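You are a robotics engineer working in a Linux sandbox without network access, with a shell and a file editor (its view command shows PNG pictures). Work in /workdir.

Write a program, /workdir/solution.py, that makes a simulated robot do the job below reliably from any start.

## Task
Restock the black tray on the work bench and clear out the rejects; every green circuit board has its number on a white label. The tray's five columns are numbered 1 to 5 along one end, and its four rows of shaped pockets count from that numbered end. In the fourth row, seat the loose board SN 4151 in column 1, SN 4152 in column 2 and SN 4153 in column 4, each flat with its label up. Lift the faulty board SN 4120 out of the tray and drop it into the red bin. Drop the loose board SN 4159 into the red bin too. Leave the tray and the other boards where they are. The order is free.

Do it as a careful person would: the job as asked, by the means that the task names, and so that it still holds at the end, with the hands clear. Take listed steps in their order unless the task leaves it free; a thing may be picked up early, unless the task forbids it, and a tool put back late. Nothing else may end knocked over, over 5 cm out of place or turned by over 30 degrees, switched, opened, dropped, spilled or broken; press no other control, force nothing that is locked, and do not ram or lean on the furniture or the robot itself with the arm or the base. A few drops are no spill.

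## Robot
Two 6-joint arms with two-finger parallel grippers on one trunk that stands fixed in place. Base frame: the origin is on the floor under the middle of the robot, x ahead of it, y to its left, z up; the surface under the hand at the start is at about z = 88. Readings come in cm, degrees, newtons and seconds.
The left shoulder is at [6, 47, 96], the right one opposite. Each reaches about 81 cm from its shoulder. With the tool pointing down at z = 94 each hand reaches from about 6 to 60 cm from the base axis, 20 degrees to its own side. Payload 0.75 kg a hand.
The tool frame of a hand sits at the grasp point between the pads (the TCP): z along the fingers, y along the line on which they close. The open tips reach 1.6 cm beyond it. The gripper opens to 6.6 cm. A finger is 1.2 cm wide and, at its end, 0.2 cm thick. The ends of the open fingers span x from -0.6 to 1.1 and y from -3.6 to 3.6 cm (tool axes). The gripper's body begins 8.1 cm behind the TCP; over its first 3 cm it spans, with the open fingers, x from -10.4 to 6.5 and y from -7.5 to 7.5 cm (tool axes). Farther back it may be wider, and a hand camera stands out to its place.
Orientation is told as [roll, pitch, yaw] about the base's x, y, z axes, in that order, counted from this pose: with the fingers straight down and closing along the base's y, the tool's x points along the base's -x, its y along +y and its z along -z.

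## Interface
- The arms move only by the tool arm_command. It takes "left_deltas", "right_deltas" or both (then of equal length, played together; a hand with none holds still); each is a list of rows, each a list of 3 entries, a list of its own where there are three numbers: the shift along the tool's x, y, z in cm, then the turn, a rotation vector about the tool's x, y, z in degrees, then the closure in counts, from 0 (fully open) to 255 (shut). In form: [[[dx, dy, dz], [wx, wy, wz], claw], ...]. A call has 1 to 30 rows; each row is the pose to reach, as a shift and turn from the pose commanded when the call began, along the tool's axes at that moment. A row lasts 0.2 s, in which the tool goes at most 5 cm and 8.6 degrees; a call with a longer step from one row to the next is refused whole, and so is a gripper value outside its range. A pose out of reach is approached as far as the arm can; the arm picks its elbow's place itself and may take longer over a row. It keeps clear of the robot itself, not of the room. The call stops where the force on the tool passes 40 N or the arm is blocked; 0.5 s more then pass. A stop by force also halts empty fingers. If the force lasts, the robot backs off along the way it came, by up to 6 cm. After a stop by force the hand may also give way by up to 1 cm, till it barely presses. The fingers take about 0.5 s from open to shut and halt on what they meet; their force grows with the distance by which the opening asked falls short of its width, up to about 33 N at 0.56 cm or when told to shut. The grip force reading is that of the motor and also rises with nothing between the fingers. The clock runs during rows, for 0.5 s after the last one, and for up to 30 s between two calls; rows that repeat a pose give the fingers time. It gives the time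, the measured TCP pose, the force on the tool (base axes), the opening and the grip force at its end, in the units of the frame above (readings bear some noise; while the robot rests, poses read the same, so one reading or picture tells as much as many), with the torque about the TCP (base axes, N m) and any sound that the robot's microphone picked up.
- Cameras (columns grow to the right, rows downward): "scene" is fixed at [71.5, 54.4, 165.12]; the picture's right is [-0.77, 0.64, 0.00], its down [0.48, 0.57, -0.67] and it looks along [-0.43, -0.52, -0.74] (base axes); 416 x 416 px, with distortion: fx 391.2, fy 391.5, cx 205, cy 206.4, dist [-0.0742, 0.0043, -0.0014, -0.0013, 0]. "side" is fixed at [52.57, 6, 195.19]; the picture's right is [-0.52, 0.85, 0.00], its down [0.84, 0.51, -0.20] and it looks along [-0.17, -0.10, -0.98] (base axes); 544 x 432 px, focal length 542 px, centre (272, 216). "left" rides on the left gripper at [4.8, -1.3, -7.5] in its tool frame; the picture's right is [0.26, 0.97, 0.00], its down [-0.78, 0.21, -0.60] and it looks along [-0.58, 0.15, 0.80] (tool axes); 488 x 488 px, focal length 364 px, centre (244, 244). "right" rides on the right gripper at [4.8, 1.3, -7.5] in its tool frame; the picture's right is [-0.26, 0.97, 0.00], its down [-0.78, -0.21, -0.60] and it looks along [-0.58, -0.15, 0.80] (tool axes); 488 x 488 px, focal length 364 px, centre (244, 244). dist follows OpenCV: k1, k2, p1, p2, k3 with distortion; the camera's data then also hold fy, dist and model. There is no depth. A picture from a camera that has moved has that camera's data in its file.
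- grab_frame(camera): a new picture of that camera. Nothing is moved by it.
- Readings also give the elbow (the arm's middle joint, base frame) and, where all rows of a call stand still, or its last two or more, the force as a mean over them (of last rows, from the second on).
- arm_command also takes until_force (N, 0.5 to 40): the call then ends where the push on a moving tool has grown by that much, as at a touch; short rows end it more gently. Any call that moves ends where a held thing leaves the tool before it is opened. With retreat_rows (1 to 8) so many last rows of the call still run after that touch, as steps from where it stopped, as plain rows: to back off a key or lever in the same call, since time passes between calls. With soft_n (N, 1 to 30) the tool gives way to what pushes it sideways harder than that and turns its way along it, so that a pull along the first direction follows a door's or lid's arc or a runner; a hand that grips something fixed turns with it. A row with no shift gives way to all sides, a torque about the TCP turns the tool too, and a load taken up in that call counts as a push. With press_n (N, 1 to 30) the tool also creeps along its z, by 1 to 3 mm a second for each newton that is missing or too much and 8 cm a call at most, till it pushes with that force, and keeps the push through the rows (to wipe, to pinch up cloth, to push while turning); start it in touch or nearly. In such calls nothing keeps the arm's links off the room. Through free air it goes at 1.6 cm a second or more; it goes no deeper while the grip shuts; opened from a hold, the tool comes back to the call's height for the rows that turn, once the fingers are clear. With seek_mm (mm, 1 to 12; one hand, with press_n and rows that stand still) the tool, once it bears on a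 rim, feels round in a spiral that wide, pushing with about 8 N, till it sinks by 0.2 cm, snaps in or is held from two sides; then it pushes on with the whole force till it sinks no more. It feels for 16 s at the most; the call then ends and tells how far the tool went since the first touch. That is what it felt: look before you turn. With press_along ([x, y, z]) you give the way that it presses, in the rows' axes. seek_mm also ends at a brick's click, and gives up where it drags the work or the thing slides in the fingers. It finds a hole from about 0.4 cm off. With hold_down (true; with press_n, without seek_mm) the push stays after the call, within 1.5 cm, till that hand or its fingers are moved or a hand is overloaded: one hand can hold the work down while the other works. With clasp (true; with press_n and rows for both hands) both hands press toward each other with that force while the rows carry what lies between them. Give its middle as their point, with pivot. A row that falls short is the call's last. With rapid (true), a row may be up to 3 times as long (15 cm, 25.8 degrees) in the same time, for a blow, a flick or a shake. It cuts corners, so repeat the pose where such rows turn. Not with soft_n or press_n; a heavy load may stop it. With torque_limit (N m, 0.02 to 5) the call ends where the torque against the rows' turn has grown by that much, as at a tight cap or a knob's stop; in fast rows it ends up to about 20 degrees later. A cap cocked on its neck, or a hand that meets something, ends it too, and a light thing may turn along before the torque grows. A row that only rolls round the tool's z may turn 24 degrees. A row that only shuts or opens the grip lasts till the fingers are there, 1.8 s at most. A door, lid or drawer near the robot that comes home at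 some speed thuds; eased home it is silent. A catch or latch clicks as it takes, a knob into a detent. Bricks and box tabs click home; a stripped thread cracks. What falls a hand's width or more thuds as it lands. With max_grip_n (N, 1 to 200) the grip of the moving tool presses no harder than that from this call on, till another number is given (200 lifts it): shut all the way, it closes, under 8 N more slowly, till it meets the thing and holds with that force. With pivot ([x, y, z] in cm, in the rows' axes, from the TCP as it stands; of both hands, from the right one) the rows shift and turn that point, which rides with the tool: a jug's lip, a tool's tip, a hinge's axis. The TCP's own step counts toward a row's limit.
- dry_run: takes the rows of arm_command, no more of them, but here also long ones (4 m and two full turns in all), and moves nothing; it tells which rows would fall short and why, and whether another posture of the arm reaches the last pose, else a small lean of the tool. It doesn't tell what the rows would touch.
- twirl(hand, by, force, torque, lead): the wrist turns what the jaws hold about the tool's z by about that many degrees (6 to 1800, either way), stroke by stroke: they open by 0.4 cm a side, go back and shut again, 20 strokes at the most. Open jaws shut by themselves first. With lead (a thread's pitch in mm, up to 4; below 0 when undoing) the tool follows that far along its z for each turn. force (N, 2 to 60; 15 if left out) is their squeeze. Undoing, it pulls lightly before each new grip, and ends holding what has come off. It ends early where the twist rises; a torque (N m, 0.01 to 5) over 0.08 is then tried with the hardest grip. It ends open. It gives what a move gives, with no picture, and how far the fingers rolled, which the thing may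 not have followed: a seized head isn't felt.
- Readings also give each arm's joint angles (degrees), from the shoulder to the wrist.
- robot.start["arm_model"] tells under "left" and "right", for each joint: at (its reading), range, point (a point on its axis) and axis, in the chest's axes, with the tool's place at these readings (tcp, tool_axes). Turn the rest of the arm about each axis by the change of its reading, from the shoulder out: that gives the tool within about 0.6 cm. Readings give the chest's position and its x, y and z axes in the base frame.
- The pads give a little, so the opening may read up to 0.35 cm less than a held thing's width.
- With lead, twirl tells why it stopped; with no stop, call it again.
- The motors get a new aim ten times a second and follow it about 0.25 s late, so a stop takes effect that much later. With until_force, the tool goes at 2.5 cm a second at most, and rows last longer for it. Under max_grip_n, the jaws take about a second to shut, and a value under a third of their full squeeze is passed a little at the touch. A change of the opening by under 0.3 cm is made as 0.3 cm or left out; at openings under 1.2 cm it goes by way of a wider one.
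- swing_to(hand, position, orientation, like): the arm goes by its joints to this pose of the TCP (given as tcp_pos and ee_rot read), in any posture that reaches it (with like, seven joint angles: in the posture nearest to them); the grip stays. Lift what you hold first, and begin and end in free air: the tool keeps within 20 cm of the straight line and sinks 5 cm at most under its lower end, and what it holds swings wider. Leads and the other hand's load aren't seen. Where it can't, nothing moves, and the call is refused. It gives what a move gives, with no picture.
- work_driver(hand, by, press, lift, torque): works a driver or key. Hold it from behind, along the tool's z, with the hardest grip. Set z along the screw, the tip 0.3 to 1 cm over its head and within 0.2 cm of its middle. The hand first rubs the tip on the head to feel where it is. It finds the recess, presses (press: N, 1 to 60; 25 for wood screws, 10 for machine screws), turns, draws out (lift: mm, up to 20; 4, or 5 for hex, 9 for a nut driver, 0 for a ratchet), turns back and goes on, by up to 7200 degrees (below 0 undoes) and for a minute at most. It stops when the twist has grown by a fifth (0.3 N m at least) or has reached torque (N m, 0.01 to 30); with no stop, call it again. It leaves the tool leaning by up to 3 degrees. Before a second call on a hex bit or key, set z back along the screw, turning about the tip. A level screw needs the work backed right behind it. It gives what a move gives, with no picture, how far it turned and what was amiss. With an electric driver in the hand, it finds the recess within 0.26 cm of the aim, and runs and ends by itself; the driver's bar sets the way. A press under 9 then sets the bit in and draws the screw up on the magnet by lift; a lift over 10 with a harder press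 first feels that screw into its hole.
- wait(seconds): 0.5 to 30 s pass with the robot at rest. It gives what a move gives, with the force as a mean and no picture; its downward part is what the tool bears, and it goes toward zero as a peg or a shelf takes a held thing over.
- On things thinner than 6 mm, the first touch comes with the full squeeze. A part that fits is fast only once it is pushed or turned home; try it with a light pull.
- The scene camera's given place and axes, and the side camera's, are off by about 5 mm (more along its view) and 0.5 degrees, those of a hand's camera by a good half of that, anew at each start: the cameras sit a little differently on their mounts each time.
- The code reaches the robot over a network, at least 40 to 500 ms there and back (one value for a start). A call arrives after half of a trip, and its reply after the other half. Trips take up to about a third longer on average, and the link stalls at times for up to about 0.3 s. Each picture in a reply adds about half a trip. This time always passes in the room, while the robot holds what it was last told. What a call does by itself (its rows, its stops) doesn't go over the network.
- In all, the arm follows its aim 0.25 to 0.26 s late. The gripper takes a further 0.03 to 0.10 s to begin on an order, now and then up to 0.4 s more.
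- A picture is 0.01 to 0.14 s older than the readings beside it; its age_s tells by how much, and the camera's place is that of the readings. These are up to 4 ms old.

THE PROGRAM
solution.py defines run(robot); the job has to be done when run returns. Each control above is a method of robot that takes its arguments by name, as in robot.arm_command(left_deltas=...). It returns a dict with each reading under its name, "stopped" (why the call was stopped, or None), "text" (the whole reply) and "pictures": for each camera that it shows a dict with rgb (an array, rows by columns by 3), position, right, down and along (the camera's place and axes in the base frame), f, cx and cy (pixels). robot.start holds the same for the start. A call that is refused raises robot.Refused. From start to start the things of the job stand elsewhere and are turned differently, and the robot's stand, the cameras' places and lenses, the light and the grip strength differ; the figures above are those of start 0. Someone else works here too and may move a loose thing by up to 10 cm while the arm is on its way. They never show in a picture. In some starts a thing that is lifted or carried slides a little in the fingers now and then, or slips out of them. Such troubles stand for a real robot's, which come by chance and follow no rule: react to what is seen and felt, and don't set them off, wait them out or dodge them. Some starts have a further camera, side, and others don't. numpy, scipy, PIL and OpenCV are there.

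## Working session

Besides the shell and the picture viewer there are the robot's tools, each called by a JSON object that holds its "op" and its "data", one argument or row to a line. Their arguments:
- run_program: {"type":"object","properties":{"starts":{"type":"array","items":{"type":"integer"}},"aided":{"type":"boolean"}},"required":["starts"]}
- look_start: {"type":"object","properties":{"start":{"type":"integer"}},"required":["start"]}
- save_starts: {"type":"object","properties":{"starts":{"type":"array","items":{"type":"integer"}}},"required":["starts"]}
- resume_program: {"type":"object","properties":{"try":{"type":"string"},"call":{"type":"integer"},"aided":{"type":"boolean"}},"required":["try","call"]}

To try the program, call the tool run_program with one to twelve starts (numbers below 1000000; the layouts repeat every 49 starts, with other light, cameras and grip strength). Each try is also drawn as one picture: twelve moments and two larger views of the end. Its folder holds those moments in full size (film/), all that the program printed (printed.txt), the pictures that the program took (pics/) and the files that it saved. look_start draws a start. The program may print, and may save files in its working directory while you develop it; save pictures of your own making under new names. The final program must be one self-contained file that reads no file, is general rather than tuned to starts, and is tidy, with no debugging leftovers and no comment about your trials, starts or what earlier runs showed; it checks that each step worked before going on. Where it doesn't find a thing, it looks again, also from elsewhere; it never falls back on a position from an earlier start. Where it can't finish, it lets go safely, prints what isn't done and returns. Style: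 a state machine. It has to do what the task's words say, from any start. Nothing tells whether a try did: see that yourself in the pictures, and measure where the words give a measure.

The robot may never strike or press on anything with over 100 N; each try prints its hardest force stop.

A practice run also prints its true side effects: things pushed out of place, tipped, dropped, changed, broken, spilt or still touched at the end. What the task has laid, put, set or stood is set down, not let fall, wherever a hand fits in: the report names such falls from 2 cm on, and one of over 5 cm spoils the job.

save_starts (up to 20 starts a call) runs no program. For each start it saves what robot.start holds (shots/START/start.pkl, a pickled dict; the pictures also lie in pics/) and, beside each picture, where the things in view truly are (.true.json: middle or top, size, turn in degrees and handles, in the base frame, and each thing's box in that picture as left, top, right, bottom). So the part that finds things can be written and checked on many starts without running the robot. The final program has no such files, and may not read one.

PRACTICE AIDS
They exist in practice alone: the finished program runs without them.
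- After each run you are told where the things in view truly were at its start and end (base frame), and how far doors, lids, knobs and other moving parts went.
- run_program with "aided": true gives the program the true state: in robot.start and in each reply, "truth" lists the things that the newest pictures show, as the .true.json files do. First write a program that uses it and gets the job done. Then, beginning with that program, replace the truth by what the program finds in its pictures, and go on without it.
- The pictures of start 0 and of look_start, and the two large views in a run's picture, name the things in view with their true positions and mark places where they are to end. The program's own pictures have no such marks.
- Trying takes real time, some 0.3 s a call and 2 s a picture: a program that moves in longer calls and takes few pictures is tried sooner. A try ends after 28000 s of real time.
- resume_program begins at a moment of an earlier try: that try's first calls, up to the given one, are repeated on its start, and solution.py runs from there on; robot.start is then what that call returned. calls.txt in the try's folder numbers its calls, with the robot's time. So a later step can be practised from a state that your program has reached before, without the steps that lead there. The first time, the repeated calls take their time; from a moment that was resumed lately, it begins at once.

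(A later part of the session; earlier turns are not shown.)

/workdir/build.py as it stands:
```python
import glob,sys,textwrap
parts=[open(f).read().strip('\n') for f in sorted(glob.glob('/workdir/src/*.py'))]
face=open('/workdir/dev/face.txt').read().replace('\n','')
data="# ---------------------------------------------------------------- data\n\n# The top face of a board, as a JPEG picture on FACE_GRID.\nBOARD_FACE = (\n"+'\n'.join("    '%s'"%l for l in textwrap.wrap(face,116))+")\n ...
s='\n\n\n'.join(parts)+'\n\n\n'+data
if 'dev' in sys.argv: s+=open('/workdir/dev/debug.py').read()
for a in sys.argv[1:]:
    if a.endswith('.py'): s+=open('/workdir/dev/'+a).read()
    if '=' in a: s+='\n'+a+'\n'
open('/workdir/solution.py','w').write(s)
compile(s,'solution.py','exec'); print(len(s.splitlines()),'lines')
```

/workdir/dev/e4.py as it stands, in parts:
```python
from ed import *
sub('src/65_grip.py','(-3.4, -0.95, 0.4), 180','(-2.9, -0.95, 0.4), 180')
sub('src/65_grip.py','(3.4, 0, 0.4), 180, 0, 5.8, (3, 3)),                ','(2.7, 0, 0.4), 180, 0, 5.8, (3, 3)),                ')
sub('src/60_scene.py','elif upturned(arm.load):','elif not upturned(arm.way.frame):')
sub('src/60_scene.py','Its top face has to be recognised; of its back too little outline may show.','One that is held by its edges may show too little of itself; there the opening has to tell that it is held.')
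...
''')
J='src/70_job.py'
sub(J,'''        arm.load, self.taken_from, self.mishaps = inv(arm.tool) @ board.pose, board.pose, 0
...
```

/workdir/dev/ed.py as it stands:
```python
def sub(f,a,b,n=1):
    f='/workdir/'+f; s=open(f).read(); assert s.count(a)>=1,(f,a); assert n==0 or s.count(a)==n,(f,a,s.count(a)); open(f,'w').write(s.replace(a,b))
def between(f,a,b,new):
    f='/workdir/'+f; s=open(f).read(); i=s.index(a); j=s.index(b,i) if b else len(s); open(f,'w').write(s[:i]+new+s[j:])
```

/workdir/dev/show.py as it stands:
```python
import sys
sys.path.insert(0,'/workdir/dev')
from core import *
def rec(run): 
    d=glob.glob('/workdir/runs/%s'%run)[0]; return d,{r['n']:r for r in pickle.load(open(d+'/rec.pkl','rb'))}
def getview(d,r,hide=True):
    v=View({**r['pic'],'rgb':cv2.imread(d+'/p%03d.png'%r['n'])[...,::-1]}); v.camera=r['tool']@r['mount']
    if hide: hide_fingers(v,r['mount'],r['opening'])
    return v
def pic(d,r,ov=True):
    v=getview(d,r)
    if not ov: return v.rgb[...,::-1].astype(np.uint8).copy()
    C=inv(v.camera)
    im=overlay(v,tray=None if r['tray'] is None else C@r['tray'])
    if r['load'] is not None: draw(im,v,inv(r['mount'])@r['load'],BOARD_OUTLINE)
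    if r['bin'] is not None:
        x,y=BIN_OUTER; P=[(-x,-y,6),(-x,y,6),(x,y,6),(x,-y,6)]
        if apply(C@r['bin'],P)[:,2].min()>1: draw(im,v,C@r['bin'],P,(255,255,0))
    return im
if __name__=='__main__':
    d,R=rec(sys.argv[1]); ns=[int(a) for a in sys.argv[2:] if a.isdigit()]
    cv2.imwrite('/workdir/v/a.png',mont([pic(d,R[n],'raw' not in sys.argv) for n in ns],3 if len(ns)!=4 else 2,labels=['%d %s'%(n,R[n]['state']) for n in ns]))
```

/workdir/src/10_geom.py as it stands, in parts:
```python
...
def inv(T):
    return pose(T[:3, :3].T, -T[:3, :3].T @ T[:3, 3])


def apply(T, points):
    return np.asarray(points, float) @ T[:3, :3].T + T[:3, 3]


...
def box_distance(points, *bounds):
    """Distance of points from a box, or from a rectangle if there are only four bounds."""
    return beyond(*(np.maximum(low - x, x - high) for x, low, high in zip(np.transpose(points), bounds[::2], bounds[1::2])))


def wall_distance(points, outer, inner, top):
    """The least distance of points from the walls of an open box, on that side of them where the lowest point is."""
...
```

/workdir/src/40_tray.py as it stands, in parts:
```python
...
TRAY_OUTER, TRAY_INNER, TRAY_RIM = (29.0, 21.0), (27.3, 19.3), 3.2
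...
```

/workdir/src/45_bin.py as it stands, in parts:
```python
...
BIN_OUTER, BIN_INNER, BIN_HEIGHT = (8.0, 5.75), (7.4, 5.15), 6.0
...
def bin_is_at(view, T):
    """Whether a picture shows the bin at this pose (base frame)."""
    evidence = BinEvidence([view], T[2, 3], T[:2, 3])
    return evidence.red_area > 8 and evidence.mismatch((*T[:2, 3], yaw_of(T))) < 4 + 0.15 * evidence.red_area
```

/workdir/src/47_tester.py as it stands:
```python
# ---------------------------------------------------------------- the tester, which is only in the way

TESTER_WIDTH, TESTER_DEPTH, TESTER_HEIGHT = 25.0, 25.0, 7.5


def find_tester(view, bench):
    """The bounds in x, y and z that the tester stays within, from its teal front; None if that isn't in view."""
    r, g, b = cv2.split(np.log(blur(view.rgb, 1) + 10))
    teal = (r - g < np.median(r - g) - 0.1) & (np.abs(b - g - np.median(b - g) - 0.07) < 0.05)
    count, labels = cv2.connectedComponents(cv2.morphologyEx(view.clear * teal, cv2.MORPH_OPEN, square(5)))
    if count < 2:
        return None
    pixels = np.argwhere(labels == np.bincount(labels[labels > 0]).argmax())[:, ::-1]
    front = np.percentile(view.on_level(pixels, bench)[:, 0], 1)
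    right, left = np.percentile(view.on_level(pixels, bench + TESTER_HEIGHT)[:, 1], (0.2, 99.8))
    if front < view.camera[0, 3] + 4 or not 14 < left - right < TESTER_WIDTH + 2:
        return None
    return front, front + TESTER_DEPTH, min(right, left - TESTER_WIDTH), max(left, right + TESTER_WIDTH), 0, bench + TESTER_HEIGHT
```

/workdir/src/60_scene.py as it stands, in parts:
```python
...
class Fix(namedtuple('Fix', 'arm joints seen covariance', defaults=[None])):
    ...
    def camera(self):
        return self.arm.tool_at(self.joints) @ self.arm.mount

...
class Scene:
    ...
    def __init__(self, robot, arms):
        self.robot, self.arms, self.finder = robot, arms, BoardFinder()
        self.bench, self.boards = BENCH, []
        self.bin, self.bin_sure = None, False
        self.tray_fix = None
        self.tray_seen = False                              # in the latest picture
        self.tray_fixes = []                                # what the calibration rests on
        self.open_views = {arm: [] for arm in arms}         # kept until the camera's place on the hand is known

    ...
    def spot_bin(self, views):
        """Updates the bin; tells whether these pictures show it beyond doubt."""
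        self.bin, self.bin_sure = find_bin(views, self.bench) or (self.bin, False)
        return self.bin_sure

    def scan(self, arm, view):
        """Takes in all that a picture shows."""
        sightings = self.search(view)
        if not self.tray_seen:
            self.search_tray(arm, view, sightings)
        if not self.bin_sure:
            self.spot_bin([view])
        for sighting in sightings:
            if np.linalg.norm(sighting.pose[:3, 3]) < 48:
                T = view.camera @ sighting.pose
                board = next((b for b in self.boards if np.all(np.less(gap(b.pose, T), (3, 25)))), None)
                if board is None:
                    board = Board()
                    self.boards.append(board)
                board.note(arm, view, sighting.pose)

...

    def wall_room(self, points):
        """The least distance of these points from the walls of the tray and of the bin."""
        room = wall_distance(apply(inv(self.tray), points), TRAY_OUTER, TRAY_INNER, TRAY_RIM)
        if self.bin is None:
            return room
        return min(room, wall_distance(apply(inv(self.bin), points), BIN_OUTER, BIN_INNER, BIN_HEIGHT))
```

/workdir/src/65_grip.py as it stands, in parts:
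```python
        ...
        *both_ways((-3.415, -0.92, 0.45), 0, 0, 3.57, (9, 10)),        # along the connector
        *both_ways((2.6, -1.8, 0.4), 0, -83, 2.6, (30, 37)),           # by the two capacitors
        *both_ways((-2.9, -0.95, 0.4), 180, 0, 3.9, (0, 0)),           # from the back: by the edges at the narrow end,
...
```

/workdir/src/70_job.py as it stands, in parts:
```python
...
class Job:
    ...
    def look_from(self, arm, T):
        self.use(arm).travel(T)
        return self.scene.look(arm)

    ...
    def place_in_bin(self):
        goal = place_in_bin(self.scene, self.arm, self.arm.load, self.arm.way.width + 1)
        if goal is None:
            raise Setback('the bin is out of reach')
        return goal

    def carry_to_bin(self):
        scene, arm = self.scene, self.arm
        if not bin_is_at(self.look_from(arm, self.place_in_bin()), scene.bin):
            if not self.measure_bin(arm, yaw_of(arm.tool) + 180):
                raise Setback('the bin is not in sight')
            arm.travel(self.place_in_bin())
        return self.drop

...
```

```bash
cd /workdir && cat > dev/e5.py <<'EOF'
from ed import *
sub('src/47_tester.py','''TESTER_WIDTH, TESTER_DEPTH, TESTER_HEIGHT = 25.0, 25.0, 7.5
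''','''TESTER_SIZE, TESTER_HEIGHT, CONTROLS_HEIGHT = 25.0, 7.5, 9.7
''')
between('src/47_tester.py','    if front < view.camera',None,'''    if front < view.camera[0, 3] + 4 or not 14 < left - right < TESTER_SIZE + 2:
        return None
    sides = min(right, left - TESTER_SIZE), max(left, right + TESTER_SIZE)
    return [(front + back, front + TESTER_SIZE, *sides, 0, bench + top) for back, top in ((0, TESTER_HEIGHT), (2.2, CONTROLS_HEIGHT))]
''')
sub('src/47_tester.py','"""The bounds in x, y and z that the tester stays within, from its teal front; None if that isn\'t in view."""','"""Boxes (base frame) round the tester and its controls, from its teal front; None if that isn\'t in view."""')
sub('src/60_scene.py','''        self.bin, self.bin_sure = None, False
''','''        self.bin, self.bin_sure = None, False
        self.tester = []
''')
sub('src/60_scene.py','''            self.spot_bin([view])
        for sighting''','''            self.spot_bin([view])
        self.tester = min(filter(None, (self.tester, find_tester(view, self.bench))), default=[],
                          key=lambda boxes: boxes[0][3] - boxes[0][2])
        for sighting''')
between('src/60_scene.py','    def wall_room',None,'''    def wall_room(self, points):
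        """The least distance of these points from the walls of the tray and of the bin, and from the tester."""
        rooms = [wall_distance(apply(inv(self.tray), points), TRAY_OUTER, TRAY_INNER, TRAY_RIM)]
        if self.bin is not None:
            rooms.append(wall_distance(apply(inv(self.bin), points), BIN_OUTER, BIN_INNER, BIN_HEIGHT))
        return min(rooms + [box_distance(points, *box).min() for box in self.tester])
''')
sub('src/65_grip.py','0, -83, 2.6, (30, 37)),           #','0, -90, 2.58, (30, 37)),          #')
sub('src/45_bin.py','evidence.red_area > 8','evidence.red_area > 3')
sub('src/70_job.py','''        if not bin_is_at(self.look_from(arm, self.place_in_bin()), scene.bin):''','''        if not (scene.bin_sure and bin_is_at(self.look_from(arm, self.place_in_bin()), scene.bin)):''')
EOF
cd dev && python3 e5.py && cd .. && cat src/47_tester.py && cat src/30_board.py src/28_label.py
```

```text
# ---------------------------------------------------------------- the tester, which is only in the way

TESTER_SIZE, TESTER_HEIGHT, CONTROLS_HEIGHT = 25.0, 7.5, 9.7


def find_tester(view, bench):
    """Boxes (base frame) round the tester and its controls, from its teal front; None if that isn't in view."""
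    r, g, b = cv2.split(np.log(blur(view.rgb, 1) + 10))
    teal = (r - g < np.median(r - g) - 0.1) & (np.abs(b - g - np.median(b - g) - 0.07) < 0.05)
    count, labels = cv2.connectedComponents(cv2.morphologyEx(view.clear * teal, cv2.MORPH_OPEN, square(5)))
    if count < 2:
        return None
    pixels = np.argwhere(labels == np.bincount(labels[labels > 0]).argmax())[:, ::-1]
    front = np.percentile(view.on_level(pixels, bench)[:, 0], 1)
    right, left = np.percentile(view.on_level(pixels, bench + TESTER_HEIGHT)[:, 1], (0.2, 99.8))
    if front < view.camera[0, 3] + 4 or not 14 < left - right < TESTER_SIZE + 2:
        return None
    sides = min(right, left - TESTER_SIZE), max(left, right + TESTER_SIZE)
    return [(front + back, front + TESTER_SIZE, *sides, 0, bench + top) for back, top in ((0, TESTER_HEIGHT), (2.2, CONTROLS_HEIGHT))]
# ---------------------------------------------------------------- the circuit board
# Board frame: origin in the middle of the top face, x from the connector to the label, z up.

BOARD_OUTLINE = np.array([(-4.6, -2.9), (4.6, -2.9), (4.6, 2.9), (-1.4, 2.9), (-1.4, 1.0), (-4.6, 1.0)])
BOARD_CORNERS = np.c_[BOARD_OUTLINE, np.zeros(6)]
BOARD_EDGES = edge_points([np.vstack([BOARD_OUTLINE, BOARD_OUTLINE[:1]])], 0.3)
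BOARD_THICKNESS = 0.16
BOARD_BOX = box_corners(-4.6, 4.6, -2.9, 2.9, -BOARD_THICKNESS, 1.2)
CONNECTOR = (-4.27, -2.56, -2.7, 0.87, 0, 1.2)
TALL_PARTS = [CONNECTOR, (-2.56, -1.95, -2.4, 0.5, 0, 0.7), (1.3, 2.3, -2.4, -1.4, 0, 1.0), (2.9, 3.9, -2.2, -1.2, 0, 1.0)]
LOW_PARTS = [(-0.85, -0.35, -2.05, -0.85, 0, 0.25), (-1.35, -0.6, -0.3, 0.25, 0, 0.3), (-0.92, -0.05, 1.42, 2.52, 0, 0.35),
             (0.65, 1.72, -0.25, 0.8, 0, 0.15), (0.92, 1.52, 1.47, 2.28, 0, 0.35), (1.98, 2.88, 1.76, 2.23, 0, 0.35),
             (2.43, 2.82, -0.82, -0.05, 0, 0.2)]
FACE_GRID = Grid(-5.1, 5.1, -3.4, 3.4, 15)
COARSE = [(5.0, 24, 4, 12), (2.5, 14, 3, 10)]     # stages of alignment: blur, window, stride, rounds
FINE = [(1.3, 8, 2, 8), (0.6, 5, 1, 8)]

Sighting = namedtuple('Sighting', 'pose match share')


def shows_back(T):
    """Whether a board at this pose (camera frame) has its back to the camera."""
    return inv(T)[2, 3] < 0


class BoardFinder:
    """Finds boards in a picture: a top face by laying a picture of it over it, a plain back by its outline."""

    def __init__(self):
        face = cv2.imdecode(np.frombuffer(base64.b64decode(BOARD_FACE), np.uint8), cv2.IMREAD_COLOR)
        self.face = features(face[..., ::-1].astype(np.float32))
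        body = np.zeros(self.face.shape[:2], np.uint8)
        cv2.fillPoly(body, [np.round(FACE_GRID.pixels(BOARD_OUTLINE) * 16).astype(np.int32)], 1, shift=4)
        self.body = cv2.erode(body, square(3))
        self.kernels = [(yaw, self.kernel(yaw)) for yaw in range(0, 360, 15)]

    def kernel(self, yaw):
        """Matched filter for a turned board, at 3 samples a cm; a perfect match gives about 1."""
        grid = Grid(-6.5, 6.5, -6.5, 6.5, 3)
        H = np.linalg.inv(FACE_GRID.to_plane) @ flat(0, 0, 0, -yaw)[:3, :3] @ grid.to_plane
        face, body = (cv2.warpPerspective(blur(a, 3), H, grid.size, flags=cv2.INTER_LINEAR | cv2.WARP_INVERSE_MAP)
                      for a in (self.face, self.body.astype(np.float32)))
        around = cv2.dilate(body, square(5))
        dark = (face[..., 0] - (face[..., 0] * body).sum() / body.sum()) * (body > 0.9)
        dark -= dark.sum() * body / body.sum()
        green = (face[..., 1] - 0.8 * (face[..., 1] * around).sum() / around.sum()) * around
        return cv2.merge([0.5 * dark / (dark ** 2).sum(), 0.5 * green / (green * face[..., 1]).sum()])

    def share(self, view, mask, T):
        """How much of a board at the pose T (camera frame) lies in this mask of the picture."""
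        return float((view.rectify(mask, T, FACE_GRID, cv2.INTER_NEAREST) * self.body).sum() / self.body.sum())

    def usable(self, view, T, fine):
        """Per channel, the samples of the face that this picture shows undisturbed."""
        eye = inv(T)[:3, 3]
        seen = view.rectify(view.clear, T, FACE_GRID, cv2.INTER_NEAREST)
        level = np.ones_like(seen)
        for part in TALL_PARTS + LOW_PARTS if fine else TALL_PARTS[2:]:
            c = box_corners(*part)
            fill_hull(level, FACE_GRID.pixels(c + (c - eye) * c[:, 2:] / (eye[2] - c[:, 2:])), 0)
        if fine:
            inner = seen * cv2.erode(level, square(2)) * self.body
            return cv2.merge([inner, inner]).astype(np.float32)
        return cv2.merge([seen * level * self.body * (FACE_GRID.x > -2.0).astype(np.uint8), seen * level]).astype(np.float32)

    @staticmethod
    def contrast(image, mask, sigma, window, stride):
        """Band-passed copy of an image with the same contrast everywhere; only masked samples count."""
        def shrink(a):
            return blur(a, sigma)[::stride, ::stride]

        def mean(a):
            return blur(a * weight, window / stride) / (blur(weight, window / stride) + 1e-4)
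        weight = shrink(mask)
        band = shrink(image * mask) / (weight + 1e-4)
        band -= mean(band)
        return band / np.sqrt(mean(band ** 2) + np.float32([0.03, 0.006]) ** 2), weight

    def align(self, view, T, stages):
        """Refines a top face's pose T (camera frame). Gives the pose, the match (-1 to 1) and the share in view."""
        match = share = 0.0
        for sigma, window, stride, rounds in stages:
            eye = inv(T)[:3, 3]
            if T[2, 3] < 4 or eye[2] < max(2.5, 0.2 * np.linalg.norm(eye)):
                return T, -1.0, 0.0
            fine = stride == 1
            mask = self.usable(view, T, fine)
            share = self.share(view, view.clear, T)
            if share < 0.12:
                return T, -1.0, share
            coarseness = FACE_GRID.per_cm * T[2, 3] / view.K[0, 0]
            source = blur(view.features, 0.4 / coarseness)
            model, weight = self.contrast(self.face, mask, math.hypot(sigma, 0.6 * coarseness), window, stride)
            use = weight > 0.6
            x, y = FACE_GRID.x[::stride, ::stride, None], FACE_GRID.y[::stride, ::stride, None]
            for _ in range(rounds):
                seen, _ = self.contrast(view.rectify(source, T, FACE_GRID), mask, sigma, window, stride)
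                error = (model - seen) * use
                trust = use * np.float32([1, 0.3 if fine else 1]) / (1 + (blur(error ** 2, 1.5 + 2 / stride) / 0.6) ** 2)
                gx, gy = np.gradient((model + seen) * (0.5 * FACE_GRID.per_cm / stride), axis=(0, 1))
                eye = inv(T)[:3, 3]
                gz = (gx * (x - eye[0]) + gy * (y - eye[1])) / eye[2]
                J = np.stack([gx, gy, gz, gz * y, -gz * x, gy * x - gx * y], -1)[use]
                weighted = J * trust[use][:, None]
                step = np.linalg.solve(weighted.T @ J + np.diag([1, 1, 1, 30, 30, 30]), weighted.T @ error[use])
                step /= max(1, np.abs(step[:3]).max() / 1.0, np.abs(step[3:]).max() / 0.15)
                T = T @ twist(step)
                if np.abs(step[:3]).max() + 4 * np.abs(step[3:]).max() < 0.004 * stride ** 2:
                    break
            channel = use & np.array([True, not fine])
            a, b = model[channel], seen[channel]
            match = float(a @ b / (np.linalg.norm(a) * np.linalg.norm(b) + 1e-6))
        return T, match, share

    def fit_back(self, view, T, reaches, doubt):
        """The back of a board near the pose T (camera frame), which is uncertain by `doubt` cm; or None."""
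        points, tangents = BOARD_EDGES[0] - (0, 0, BOARD_THICKNESS / 2), BOARD_EDGES[1]
        prior = T, np.diag(1 / (doubt * np.array([1, 1, 1, 0.15, 0.15, 0.15])) ** 2)
        T, looked, found, _ = fit_edges(view, view.yellow, T, points, tangents, reaches, prior, lambda T: view.shows(apply(T, points)))
        share = self.share(view, view.clear, T)
        if found.sum() < 20 or share < 0.12 or not shows_back(T):
            return None
        match = found.sum() / looked.sum() * self.share(view, view.plain(0.005), T) / share
        return Sighting(T, match, share) if match > 0.55 else None

    def measure(self, view, T):
        """The board near the pose T (camera frame) as a Sighting, or None."""
        if shows_back(T):
            return self.fit_back(view, T, (20, 12, 7, 4, 3), 1.0)
        T, match, _ = self.align(view, T, COARSE)
        return self.refine(view, T) if match > 0.45 else None

    def refine(self, view, T):
        if shows_back(T):
            return self.fit_back(view, T, (10, 6, 4, 3), 0.25)
        T, match, share = self.align(view, T, FINE)
        return Sighting(T, match, share) if match > 0.55 else None

    def outline_guesses(self, view, patch, mirror):
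        """The poses (camera frame) at which a board's outline fills a patch; `mirror` is -1 for its top face."""
        model = np.c_[FACE_GRID.x[self.body > 0], FACE_GRID.y[self.body > 0]][::17]
        pixels = np.argwhere(patch)[:, ::-1]
        rounded = np.linalg.inv(np.linalg.cholesky(np.cov(model.T)))
        stretched = np.linalg.cholesky(np.cov(pixels.T) + np.eye(2))

        def placed(points, yaw):
            A = stretched @ turn((0, 0, yaw))[:2, :2] @ np.diag([1, mirror]) @ rounded
            return pixels.mean(axis=0) + (points - model.mean(axis=0)) @ A.T

        def cover(yaw):
            return cv2.remap(patch, placed(model, yaw)[None].astype(np.float32), None, cv2.INTER_NEAREST).sum()
        best = max(range(0, 360, 5), key=cover)
        for yaw in best, max(range(best + 135, best + 225, 5), key=cover):
            _, turns, shifts, _ = cv2.solvePnPGeneric(BOARD_CORNERS, placed(BOARD_OUTLINE, yaw), view.K, None, flags=cv2.SOLVEPNP_IPPE)
            yield from (twist(np.r_[shift.ravel(), vector.ravel()]) for vector, shift in zip(turns, shifts))

    def search_patches(self, view, mask, mirror, floor, found):
        """Adds to `found` the boards, at any tilt but above the floor, that fill the largest other patches of a mask."""
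        for sighting in found:
            if mirror < 0 or shows_back(sighting.pose):
                fill_hull(mask, view.pixels(apply(sighting.pose, BOARD_CORNERS)), 0)
        count, labels, stats, _ = cv2.connectedComponentsWithStats(cv2.morphologyEx(mask, cv2.MORPH_OPEN, square(11)))
        areas = stats[:, cv2.CC_STAT_AREA]
        for label in sorted(np.flatnonzero(areas[1:] > 1500) + 1, key=lambda label: -areas[label])[:3]:
            guesses = self.outline_guesses(view, (labels == label).astype(np.uint8), mirror)
            sightings = [self.measure(view, T) for T in guesses if 8 < T[2, 3] < 50 and (view.camera @ T)[2, 3] > floor - 12]
            sightings = [s for s in sightings if s and s.match > 0.7 and s.share > 0.65
                         and apply(view.camera @ s.pose, BOARD_CORNERS)[:, 2].min() > floor]
            if sightings:
                best = max(sightings, key=lambda s: s.match)
                found += [best] * all(gap(best.pose, s.pose)[0] > 2.5 or gap(best.pose, s.pose)[1] > 90 for s in found)

    def guesses(self, view, z, reach=48):
        """Likely poses (base frame) of boards that lie about level at the height z, the best first."""
        x, y = view.camera[:2, 3]
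        grid = Grid(x - reach, x + reach, y - reach, y + reach, 3)
        T = inv(view.camera) @ flat(0, 0, z, 0)
        ahead = (T[2, 0] * grid.x + T[2, 1] * grid.y + T[2, 3]) > 5
        seen = view.rectify(view.clear, T, grid, cv2.INTER_NEAREST) * ahead
        top = view.rectify(blur(view.features, 40 / (view.camera[2, 3] - z)), T, grid)
        green = top[..., 1] * seen
        dark = (top[..., 0] - blur(top[..., 0] * seen, 5) / (blur(seen.astype(np.float32), 5) + 1e-3)) * seen
        best, best_yaw = np.zeros(seen.shape, np.float32), np.zeros(seen.shape)
        for yaw, kernel in self.kernels:
            score = cv2.filter2D(green, -1, kernel[..., 1]) + cv2.filter2D(dark * (blur(green, 3) > 0.015), -1, kernel[..., 0])
            best_yaw[score > best] = yaw
            best = np.maximum(best, score)
        peaks = np.argwhere((best == cv2.dilate(best, square(9))) & (best > 0.12) & (blur(green, 4) > 0.015))
        peaks = sorted(map(tuple, peaks), key=lambda at: -best[at])[:24]
        return [flat(grid.x[at], grid.y[at], z, best_yaw[at]) for at in peaks]

    def search(self, view, heights):
        """All boards in a picture, as Sightings."""
        found = []
        for z in heights:
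            for guess in self.guesses(view, z):
                if any(np.linalg.norm(view.pixels(s.pose[:3, 3]) - view.pixels((inv(view.camera) @ guess)[:3, 3]))
                       < 2.5 * view.K[0, 0] / s.pose[2, 3] for s in found):
                    continue
                for yaw in (0, 180, 25, -25):
                    sighting = self.measure(view, inv(view.camera) @ guess @ flat(0, 0, 0, yaw))
                    if sighting:
                        if all(gap(sighting.pose, s.pose)[0] > 2.5 for s in found):
                            found.append(sighting)
                        break
        green = cv2.morphologyEx(view.green, cv2.MORPH_CLOSE, square(15)) * view.clear
        for mask, mirror in ((view.plain(0.04), 1), (view.plain(0.012), 1), (green, -1)):
            self.search_patches(view, mask, mirror, min(heights) - 1.3, found)
        return found
# ---------------------------------------------------------------- the label

SIX = [(9.2, 11.4), (8, 13.1), (6.1, 13.5), (3.3, 12.2), (2, 7), (2.9, 2), (5.9, 0.6), (8.6, 1.7), (9.6, 4.6), (8.6, 7.3),
       (6.1, 8.3), (3.4, 7.4), (2.1, 5.3)]
DIGIT_STROKES = [      # in a cell 11.4 wide; the digits are 14.1 high
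    [(5.7, 0.6), (2.8, 2), (1.7, 7), (2.8, 12.1), (5.7, 13.5), (8.6, 12.1), (9.7, 7), (8.6, 2), (5.7, 0.6)],
    [(2.3, 10.9), (6.05, 13.5), (6.05, 0.7), (2.2, 0.7), (9.8, 0.7)],
    [(2.1, 10.6), (3.2, 12.7), (5.7, 13.5), (8.2, 12.7), (9.2, 10.3), (8.2, 7.7), (3.5, 3.6), (1.9, 0.7), (9.7, 0.7)],
    [(2, 10.8), (3.1, 12.8), (5.7, 13.5), (8.2, 12.7), (9.2, 10.5), (8, 8.2), (4.9, 7.2), (8.4, 6.3), (9.6, 3.9), (8.4, 1.4),
     (5.7, 0.6), (2.9, 1.4), (1.7, 3.3)],
    [(7.9, 0.6), (7.9, 13.5), (1.2, 3.9), (10.2, 3.9)],
    [(9, 13.3), (2.9, 13.3), (2.3, 7), (4, 8.1), (6, 8.4), (8.6, 7.3), (9.6, 4.6), (8.5, 1.7), (5.6, 0.6), (3, 1.2), (1.8, 2.8)],
    SIX,
    [(1.7, 13.3), (9.6, 13.3), (6.3, 7.5), (4.9, 3.4), (4.6, 0.6)],
    [(5.7, 7.3), (3.1, 8.3), (2.2, 10.6), (3.2, 12.8), (5.7, 13.5), (8.2, 12.8), (9.2, 10.6), (8.3, 8.3), (5.7, 7.3), (2.8, 6.3),
     (1.8, 3.9), (2.8, 1.4), (5.7, 0.6), (8.6, 1.4), (9.6, 3.9), (8.6, 6.3), (5.7, 7.3)],
    [(11.4 - x, 14.1 - y) for x, y in SIX]]
LABEL = (3.6, 1.2, 0)
LABEL_GRID = Grid(3.25, 3.925, 0.5, 2.025, 40)
DIGIT_PITCH = 13       # samples of that grid


def digit_pictures(sigma):
    pictures = []
    for stroke in DIGIT_STROKES:
        paper = np.full((170, 194), 255, np.uint8)
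        cv2.polylines(paper, [np.int32([(40 + 10 * x, 156 - 10 * y) for x, y in stroke])], False, 0, 16)
        small = cv2.resize(paper.astype(np.float32), (22, 19), interpolation=cv2.INTER_AREA)
        pictures.append(blur(small, sigma)[:, 5:17].copy())
    return pictures


DIGITS = [digit_pictures(sigma) for sigma in (0.9, 1.3, 1.8)]


def read_label(view, T):
    """Evidence for the ten digits in each of the four places of a label; T is the board's pose (camera frame)."""
    worth = min((28 - np.linalg.norm(apply(T, LABEL)) * 364 / view.K[0, 0]) / 8, 1.5)
    if worth <= 0 or shows_back(T) or view.rectify(view.clear, T, LABEL_GRID, cv2.INTER_NEAREST).min() == 0:
        return np.zeros((4, 10))
    label = view.rectify(view.rgb, T, LABEL_GRID, cv2.INTER_CUBIC).mean(axis=2)
    readings = []
    for digits in DIGITS:
        match = np.stack([cv2.matchTemplate(label, digit, cv2.TM_CCOEFF_NORMED) for digit in digits])
        shifts = match.shape[2] - 3 * DIGIT_PITCH
        places = np.stack([match[:, :, k * DIGIT_PITCH:k * DIGIT_PITCH + shifts] for k in range(4)])
        total = places.max(axis=1).mean(axis=0)
        row, shift = np.unravel_index(total.argmax(), total.shape)
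        readings.append(places[:, :, row, max(shift - 1, 0):shift + 2].max(axis=2))
    scores = max(readings, key=lambda reading: reading.max(axis=1).mean())
    return -np.log(1.02 - scores) * worth * (scores.max(axis=1).min() > 0.68)


def number_from(evidence):
    """The number that the evidence shows, or None while a digit is in doubt."""
    second, best = np.sort(evidence, axis=1)[:, -2:].T
    return int(evidence.argmax(axis=1) @ [1000, 100, 10, 1]) if (best - second).min() > 0.4 else None
```

```bash
cd /workdir && cat > dev/t44.py <<'EOF'
from show import *
for run in sorted(glob.glob('/workdir/runs/012_*')):
    run=run.split('/')[-1]
    d,R=rec(run); out=[]
    for r in R.values():
        if r['state'] in('calibrate','seek','search','inspect','prepare') and r['tray'] is not None and r['n']>12 and r['load'] is None:
            t=find_tester(getview(d,r),r['bench'])
            if t: out.append((t[0][0],t[0][2],t[0][3]))
    out=np.array(out); best=out[(out[:,2]-out[:,1]).argmin()]
    print(run,len(out),out.min(0),out.max(0),best)
EOF
python3 dev/t44.py; python3 build.py dev drop.py DROPS=2 HAZARD=0.16 SALT=2 "LOOKOUTS=LOOKOUTS[:3]"
```

```text
012_start0 11 [50.18 15.4  45.2 ] [50.57 20.55 48.01] [50.46 20.41 45.58]
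012_start12 14 [55.09  9.59 41.83] [55.86 18.98 49.34] [55.6  17.56 43.82]
012_start14 21 [60.13  9.42 45.05] [61.1  23.47 55.23] [60.64 21.49 46.82]
012_start15 15 [50.86 11.99 45.3 ] [51.62 22.09 53.48] [50.99 20.45 46.23]
012_start2 15 [50.67 15.23 50.73] [51.62 27.77 56.17] [51.04 26.29 51.49]
012_start23 16 [55.63 10.98 46.02] [56.28 23.41 57.36] [56.08 22.16 47.9 ]
012_start27 10 [55.58 14.26 45.9 ] [56.4  23.   55.58] [55.81 20.24 45.94]
012_start31 6 [50.81  6.32 40.01] [51.2   8.18 40.66] [51.13  8.1  40.08]
012_start33 14 [50.74  6.4  40.94] [51.72 17.95 47.69] [51.23 14.63 42.09]
012_start36 21 [51.2  15.32 51.  ] [51.9  27.81 62.9 ] [51.2  26.37 51.56]
012_start6 10 [66.01 15.13 51.01] [66.49 26.12 51.8 ] [66.08 26.12 51.37]
012_start9 16 [50.46 12.58 46.53] [51.27 23.02 55.18] [50.56 20.76 47.23]
2184 lines
```

{"op": "run_program", "data": {
  "starts": [73,67,82,86,56,81,54,59,70,78,65,87]
}}

```text
start 73: the program ran to its end; ended at 1120 s after 565 calls; force stops 0; side effects: none; picture: runs/017_start73/film.png
truly, at the start (base frame, cm): circuit board middle [45.5, -37.6, 88.7], turned -67.0 degrees; bench tray pocket D1 top [36.3, -21.7, 91.1], turned 90.0 degrees; circuit board middle [33.5, -35.6, 88.7], turned 67.0 degrees; bench tray pocket D2 top [36.3, -14.4, 91.1], turned 90.0 degrees; circuit board middle [45.7, 19.0, 88.7], turned 90.0 degrees; bench tray pocket D4 top [36.3, 0.3, 91.1], turned 90.0 degrees; circuit board middle [36.3, 7.7, 91.8], turned 90.0 degrees; rework bin middle [30.5, 35.2, 91.0], turned -13.0 degrees; circuit board middle [45.7, 28.0, 88.7], turned 90.0 degrees; circuit board middle [36.3, -7.0, 91.8], turned 90.0 degrees; circuit board middle [47.5, 7.7, 91.8], turned 90.0 degrees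; circuit board middle [47.6, -14.4, 91.8], turned 90.0 degrees; circuit board middle [47.5, 0.4, 91.8], turned 90.0 degrees; tester power switch middle [54.7, 26.0, 96.6], turned to 0.0 degrees (shut 0.0, open 90.0); bench tray middle [53.7, -7.0, 91.7], turned 90.0 degrees; circuit board middle [58.7, 7.7, 91.8], turned 90.0 degrees
truly, at the end (base frame, cm): circuit board middle [36.0, -21.7, 91.8], turned 89.0 degrees; bench tray pocket D1 top [36.0, -21.8, 91.1], turned 90.0 degrees; circuit board middle [36.1, -14.4, 91.8], turned 90.0 degrees; bench tray pocket D2 top [36.0, -14.4, 91.1], turned 90.0 degrees; circuit board middle [36.2, 0.2, 91.8], turned 90.0 degrees; bench tray pocket D4 top [36.0, 0.3, 91.1], turned 90.0 degrees; circuit board middle [31.2, 34.9, 89.1], turned 78.0 degrees; rework bin middle [30.5, 35.2, 91.0], turned -13.0 degrees; circuit board middle [31.3, 35.0, 90.2], turned 77.0 degrees; white near button middle [29.4, -53.0, 90.4], slid to -0.0 (shut 0.0, open 0.4); drive switch middle [39.5, -53.5, 90.9], turned to 0.0 degrees (shut 0.0, open 90.0); black far button middle [29.4, -58.0, 90.4], slid to -0.0 (shut 0.0, open 0.4); green start button middle [54.5, 44.0, 96.1], slid to -0.0 (shut 0.0, open 0.4); clamp switch middle [39.5, -61.0, 90.9], turned to 0.0 degrees (shut 0.0, open 90.0); tester power switch middle [54.7, 26.0, 96.6], turned to 0.0 degrees (shut 0.0, open 90.0); red stop button middle [30.5, -69.5, 91.8], slid to 0.0 (shut 0.0, open 0.7)
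truly, parts that move: tester power switch turns from 0 (shut) to 90 (open) degrees: 0 at the start, 0 to 0 on the way, 0 at the end; green start button slides from 0 (shut) to 4 (open) mm: -0 at the start, -0 to -0 on the way, -0 at the end; white near button slides from 0 (shut) to 4 (open) mm: -0 at the start, -0 to -0 on the way, -0 at the end; drive switch turns from 0 (shut) to 90 (open) degrees: 0 at the start, 0 to 0 on the way, 0 at the end; black far button slides from 0 (shut) to 4 (open) mm: -0 at the start, -0 to -0 on the way, -0 at the end; clamp switch turns from 0 (shut) to 90 (open) degrees: 0 at the start, 0 to 0 on the way, 0 at the end; red stop button slides from 0 (shut) to 7 (open) mm: 0 at the start, 0 to 0 on the way, 0 at the end
Setback in carry_to_pocket: (drop)
Setback in carry_to_pocket: (drop)
Setback in carry_to_pocket: (drop)
Setback in carry_to_pocket: (drop)
Setback in take: the board has moved
Setback in carry_to_bin: (drop)
Setback in carry_to_bin: (drop)
Setback in carry_to_bin: (drop)
Setback in carry_to_pocket: (drop)
Setback in carry_to_pocket: (drop)
The job is done.
pics 171 calls 565 sim 1120 real 1711

start 67: the program ran to its end; ended at 1313 s after 503 calls; force stops 0; side effects: low board c2 tipped; picture: runs/017_start67/film.png
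truly, at the start (base frame, cm): circuit board middle [40.0, -33.0, 88.7], turned 85.0 degrees; bench tray pocket D1 top [36.0, -21.7, 91.1], turned 90.0 degrees; circuit board middle [44.8, -43.0, 88.7], turned -56.0 degrees; bench tray pocket D2 top [36.0, -14.4, 91.1], turned 90.0 degrees; circuit board middle [45.4, 19.0, 88.7], turned 90.0 degrees; bench tray pocket D4 top [36.0, 0.3, 91.1], turned 90.0 degrees; circuit board middle [36.0, 7.7, 91.8], turned 90.0 degrees; rework bin middle [29.5, 29.8, 91.0], turned 176.0 degrees; circuit board middle [45.4, 28.0, 88.7], turned 90.0 degrees; circuit board middle [36.0, -7.0, 91.8], turned 90.0 degrees; circuit board middle [47.2, 7.7, 91.8], turned 90.0 degrees; circuit board middle [47.3, -14.4, 91.8], turned 90.0 degrees; circuit board middle [47.2, 0.4, 91.8], turned 90.0 degrees; bench tray middle [53.4, -7.0, 91.7], turned 90.0 degrees; tester power switch middle [54.7, 26.0, 96.6], turned to 0.0 degrees (shut 0.0, open 90.0); circuit board middle [58.4, 7.7, 91.8], turned 90.0 degrees
truly, at the end (base frame, cm): circuit board middle [36.0, -21.7, 91.8], turned 90.0 degrees; bench tray pocket D1 top [36.0, -21.7, 91.1], turned 90.0 degrees; circuit board middle [46.3, -30.4, 88.5], turned 90.0 degrees; bench tray pocket D2 top [36.0, -14.3, 91.1], turned 90.0 degrees; circuit board middle [36.1, 0.4, 91.8], turned 90.0 degrees; bench tray pocket D4 top [36.0, 0.4, 91.1], turned 90.0 degrees; circuit board middle [30.2, 29.5, 90.3], turned 87.0 degrees; rework bin middle [29.5, 29.8, 91.0], turned 176.0 degrees; circuit board middle [30.3, 29.4, 89.1], turned 88.0 degrees; white near button middle [29.4, -53.0, 90.4], slid to -0.0 (shut 0.0, open 0.4); drive switch middle [39.5, -53.5, 90.9], turned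 to 0.0 degrees (shut 0.0, open 90.0); green start button middle [54.5, 44.0, 96.1], slid to -0.0 (shut 0.0, open 0.4); black far button middle [29.4, -58.0, 90.4], slid to -0.0 (shut 0.0, open 0.4); clamp switch middle [39.5, -61.0, 90.9], turned to 0.0 degrees (shut 0.0, open 90.0); tester power switch middle [54.7, 26.0, 96.6], turned to 0.0 degrees (shut 0.0, open 90.0); red stop button middle [30.5, -69.5, 91.8], slid to 0.0 (shut 0.0, open 0.7)
truly, parts that move: tester power switch turns from 0 (shut) to 90 (open) degrees: 0 at the start, 0 to 0 on the way, 0 at the end; green start button slides from 0 (shut) to 4 (open) mm: -0 at the start, -0 to -0 on the way, -0 at the end; white near button slides from 0 (shut) to 4 (open) mm: -0 at the start, -0 to -0 on the way, -0 at the end; drive switch turns from 0 (shut) to 90 (open) degrees: 0 at the start, 0 to 0 on the way, 0 at the end; black far button slides from 0 (shut) to 4 (open) mm: -0 at the start, -0 to -0 on the way, -0 at the end; clamp switch turns from 0 (shut) to 90 (open) degrees: 0 at the start, 0 to 0 on the way, 0 at the end; red stop button slides from 0 (shut) to 7 (open) mm: 0 at the start, 0 to 0 on the way, 0 at the end; test probes slides from 0 (shut) to 3 (open) mm: -0 at the start, -0 to -0 on the way, -0 at the end
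Setback in carry_to_pocket: (drop)
Setback in carry_to_pocket: (drop)
Setback in carry_to_pocket: (drop)
Setback in take: the board has moved
Setback in carry_to_pocket: the right arm was stopped: stopped in row 11 (right hand): the held thing left the tool; the commanded pose is now the measured one
Setback in prepare: the fingers have no room at the board
Setback in prepare: the fingers have no room at the board
Setback in prepare: the fingers have no room at the board
Setback in carry_to_bin: (drop)
Setback in carry_to_bin: (drop)
Not done: SN 4152 into row 4, column 2
pics 141 calls 503 sim 1312 real 1875

start 82: the program ran to its end; ended at 1199 s after 510 calls; force stops 0; side effects: low board c2 tipped; low board c2 on the floor; low board c2 was dropped, not set down; picture: runs/017_start82/film.png
truly, at the start (base frame, cm): circuit board middle [45.6, -38.0, 88.7], turned 90.0 degrees; bench tray pocket D1 top [35.2, -26.7, 91.1], turned 90.0 degrees; circuit board middle [31.2, -47.3, 88.7], turned -16.0 degrees; bench tray pocket D2 top [35.2, -19.4, 91.1], turned 90.0 degrees; circuit board middle [44.6, 14.0, 88.7], turned 90.0 degrees; bench tray pocket D4 top [35.2, -4.7, 91.1], turned 90.0 degrees; circuit board middle [35.2, 2.7, 91.8], turned 90.0 degrees; rework bin middle [29.1, 20.2, 91.0], turned -177.0 degrees; circuit board middle [44.6, 23.0, 88.7], turned 90.0 degrees; circuit board middle [35.2, -12.0, 91.8], turned 90.0 degrees; green start button middle [54.5, 39.0, 96.1], slid to -0.0 (shut 0.0, open 0.4); circuit board middle [46.4, -19.4, 91.8], turned 90.0 degrees; circuit board middle [46.4, -4.6, 91.8], turned 90.0 degrees; bench tray middle [52.6, -12.0, 91.7], turned 90.0 degrees; circuit board middle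 [46.4, 2.7, 91.8], turned 90.0 degrees; tester power switch middle [54.7, 21.0, 96.6], turned to 0.0 degrees (shut 0.0, open 90.0)
truly, at the end (base frame, cm): circuit board middle [35.3, -26.7, 91.8], turned 90.0 degrees; bench tray pocket D1 top [35.2, -26.7, 91.1], turned 90.0 degrees; circuit board middle [53.1, -7.0, 0.5], turned 73.0 degrees; bench tray pocket D2 top [35.2, -19.4, 91.1], turned 90.0 degrees; circuit board middle [35.2, -4.7, 91.8], turned 90.0 degrees; bench tray pocket D4 top [35.1, -4.7, 91.1], turned 90.0 degrees; circuit board middle [32.7, 11.3, 88.5], turned -91.0 degrees; rework bin middle [28.9, 20.6, 91.0], turned -177.0 degrees; circuit board middle [38.0, 18.2, 90.9], turned 64.0 degrees; white near button middle [29.4, -58.0, 90.4], slid to -0.0 (shut 0.0, open 0.4); drive switch middle [39.5, -58.5, 90.9], turned to 0.0 degrees (shut 0.0, open 90.0); green start button middle [54.5, 39.0, 96.1], slid to -0.0 (shut 0.0, open 0.4); black far button middle [29.4, -63.0, 90.4], slid to -0.0 (shut 0.0, open 0.4); clamp switch middle [39.5, -66.0, 90.9], turned to 0.0 degrees (shut 0.0, open 90.0); circuit board middle [46.4, -19.4, 91.8], turned 90.0 degrees; tester power switch middle [54.7, 21.0, 96.6], turned to 0.0 degrees (shut 0.0, open 90.0)
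truly, parts that move: green start button slides from 0 (shut) to 4 (open) mm: -0 at the start, -0 to -0 on the way, -0 at the end; tester power switch turns from 0 (shut) to 90 (open) degrees: 0 at the start, 0 to 0 on the way, 0 at the end; white near button slides from 0 (shut) to 4 (open) mm: -0 at the start, -0 to -0 on the way, -0 at the end; drive switch turns from 0 (shut) to 90 (open) degrees: 0 at the start, 0 to 0 on the way, 0 at the end; black far button slides from 0 (shut) to 4 (open) mm: -0 at the start, -0 to -0 on the way, -0 at the end; clamp switch turns from 0 (shut) to 90 (open) degrees: 0 at the start, 0 to 0 on the way, 0 at the end; red stop button slides from 0 (shut) to 7 (open) mm: 0 at the start, 0 to 0 on the way, 0 at the end; test probes slides from 0 (shut) to 3 (open) mm: -0 at the start, -0 to -0 on the way, -0 at the end
Setback in carry_to_pocket: (drop)
Setback in carry_to_pocket: (drop)
Setback in take: the board has moved
Setback in carry_to_pocket: (drop)
Setback in carry_to_pocket: (drop)
Setback in carry_to_bin: (drop)
Setback in carry_to_bin: (drop)
Setback in carry_to_bin: (drop)
Setback in prepare: the fingers have no room at the board
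Setback in prepare: the fingers have no room at the board
Setback in prepare: the fingers have no room at the board
Setback in prepare: the fingers have no room at the board
Setback in prepare: the fingers have no room at the board
Setback in prepare: the fingers have no room at the board
Setback in prepare: the fingers have no room at the board
Setback in prepare: the fingers have no room at the board
Setback in prepare: the fingers have no room at the board
Not done: SN 4152 into row 4, column 2; SN 4159 into the bin; SN 4120 into the bin
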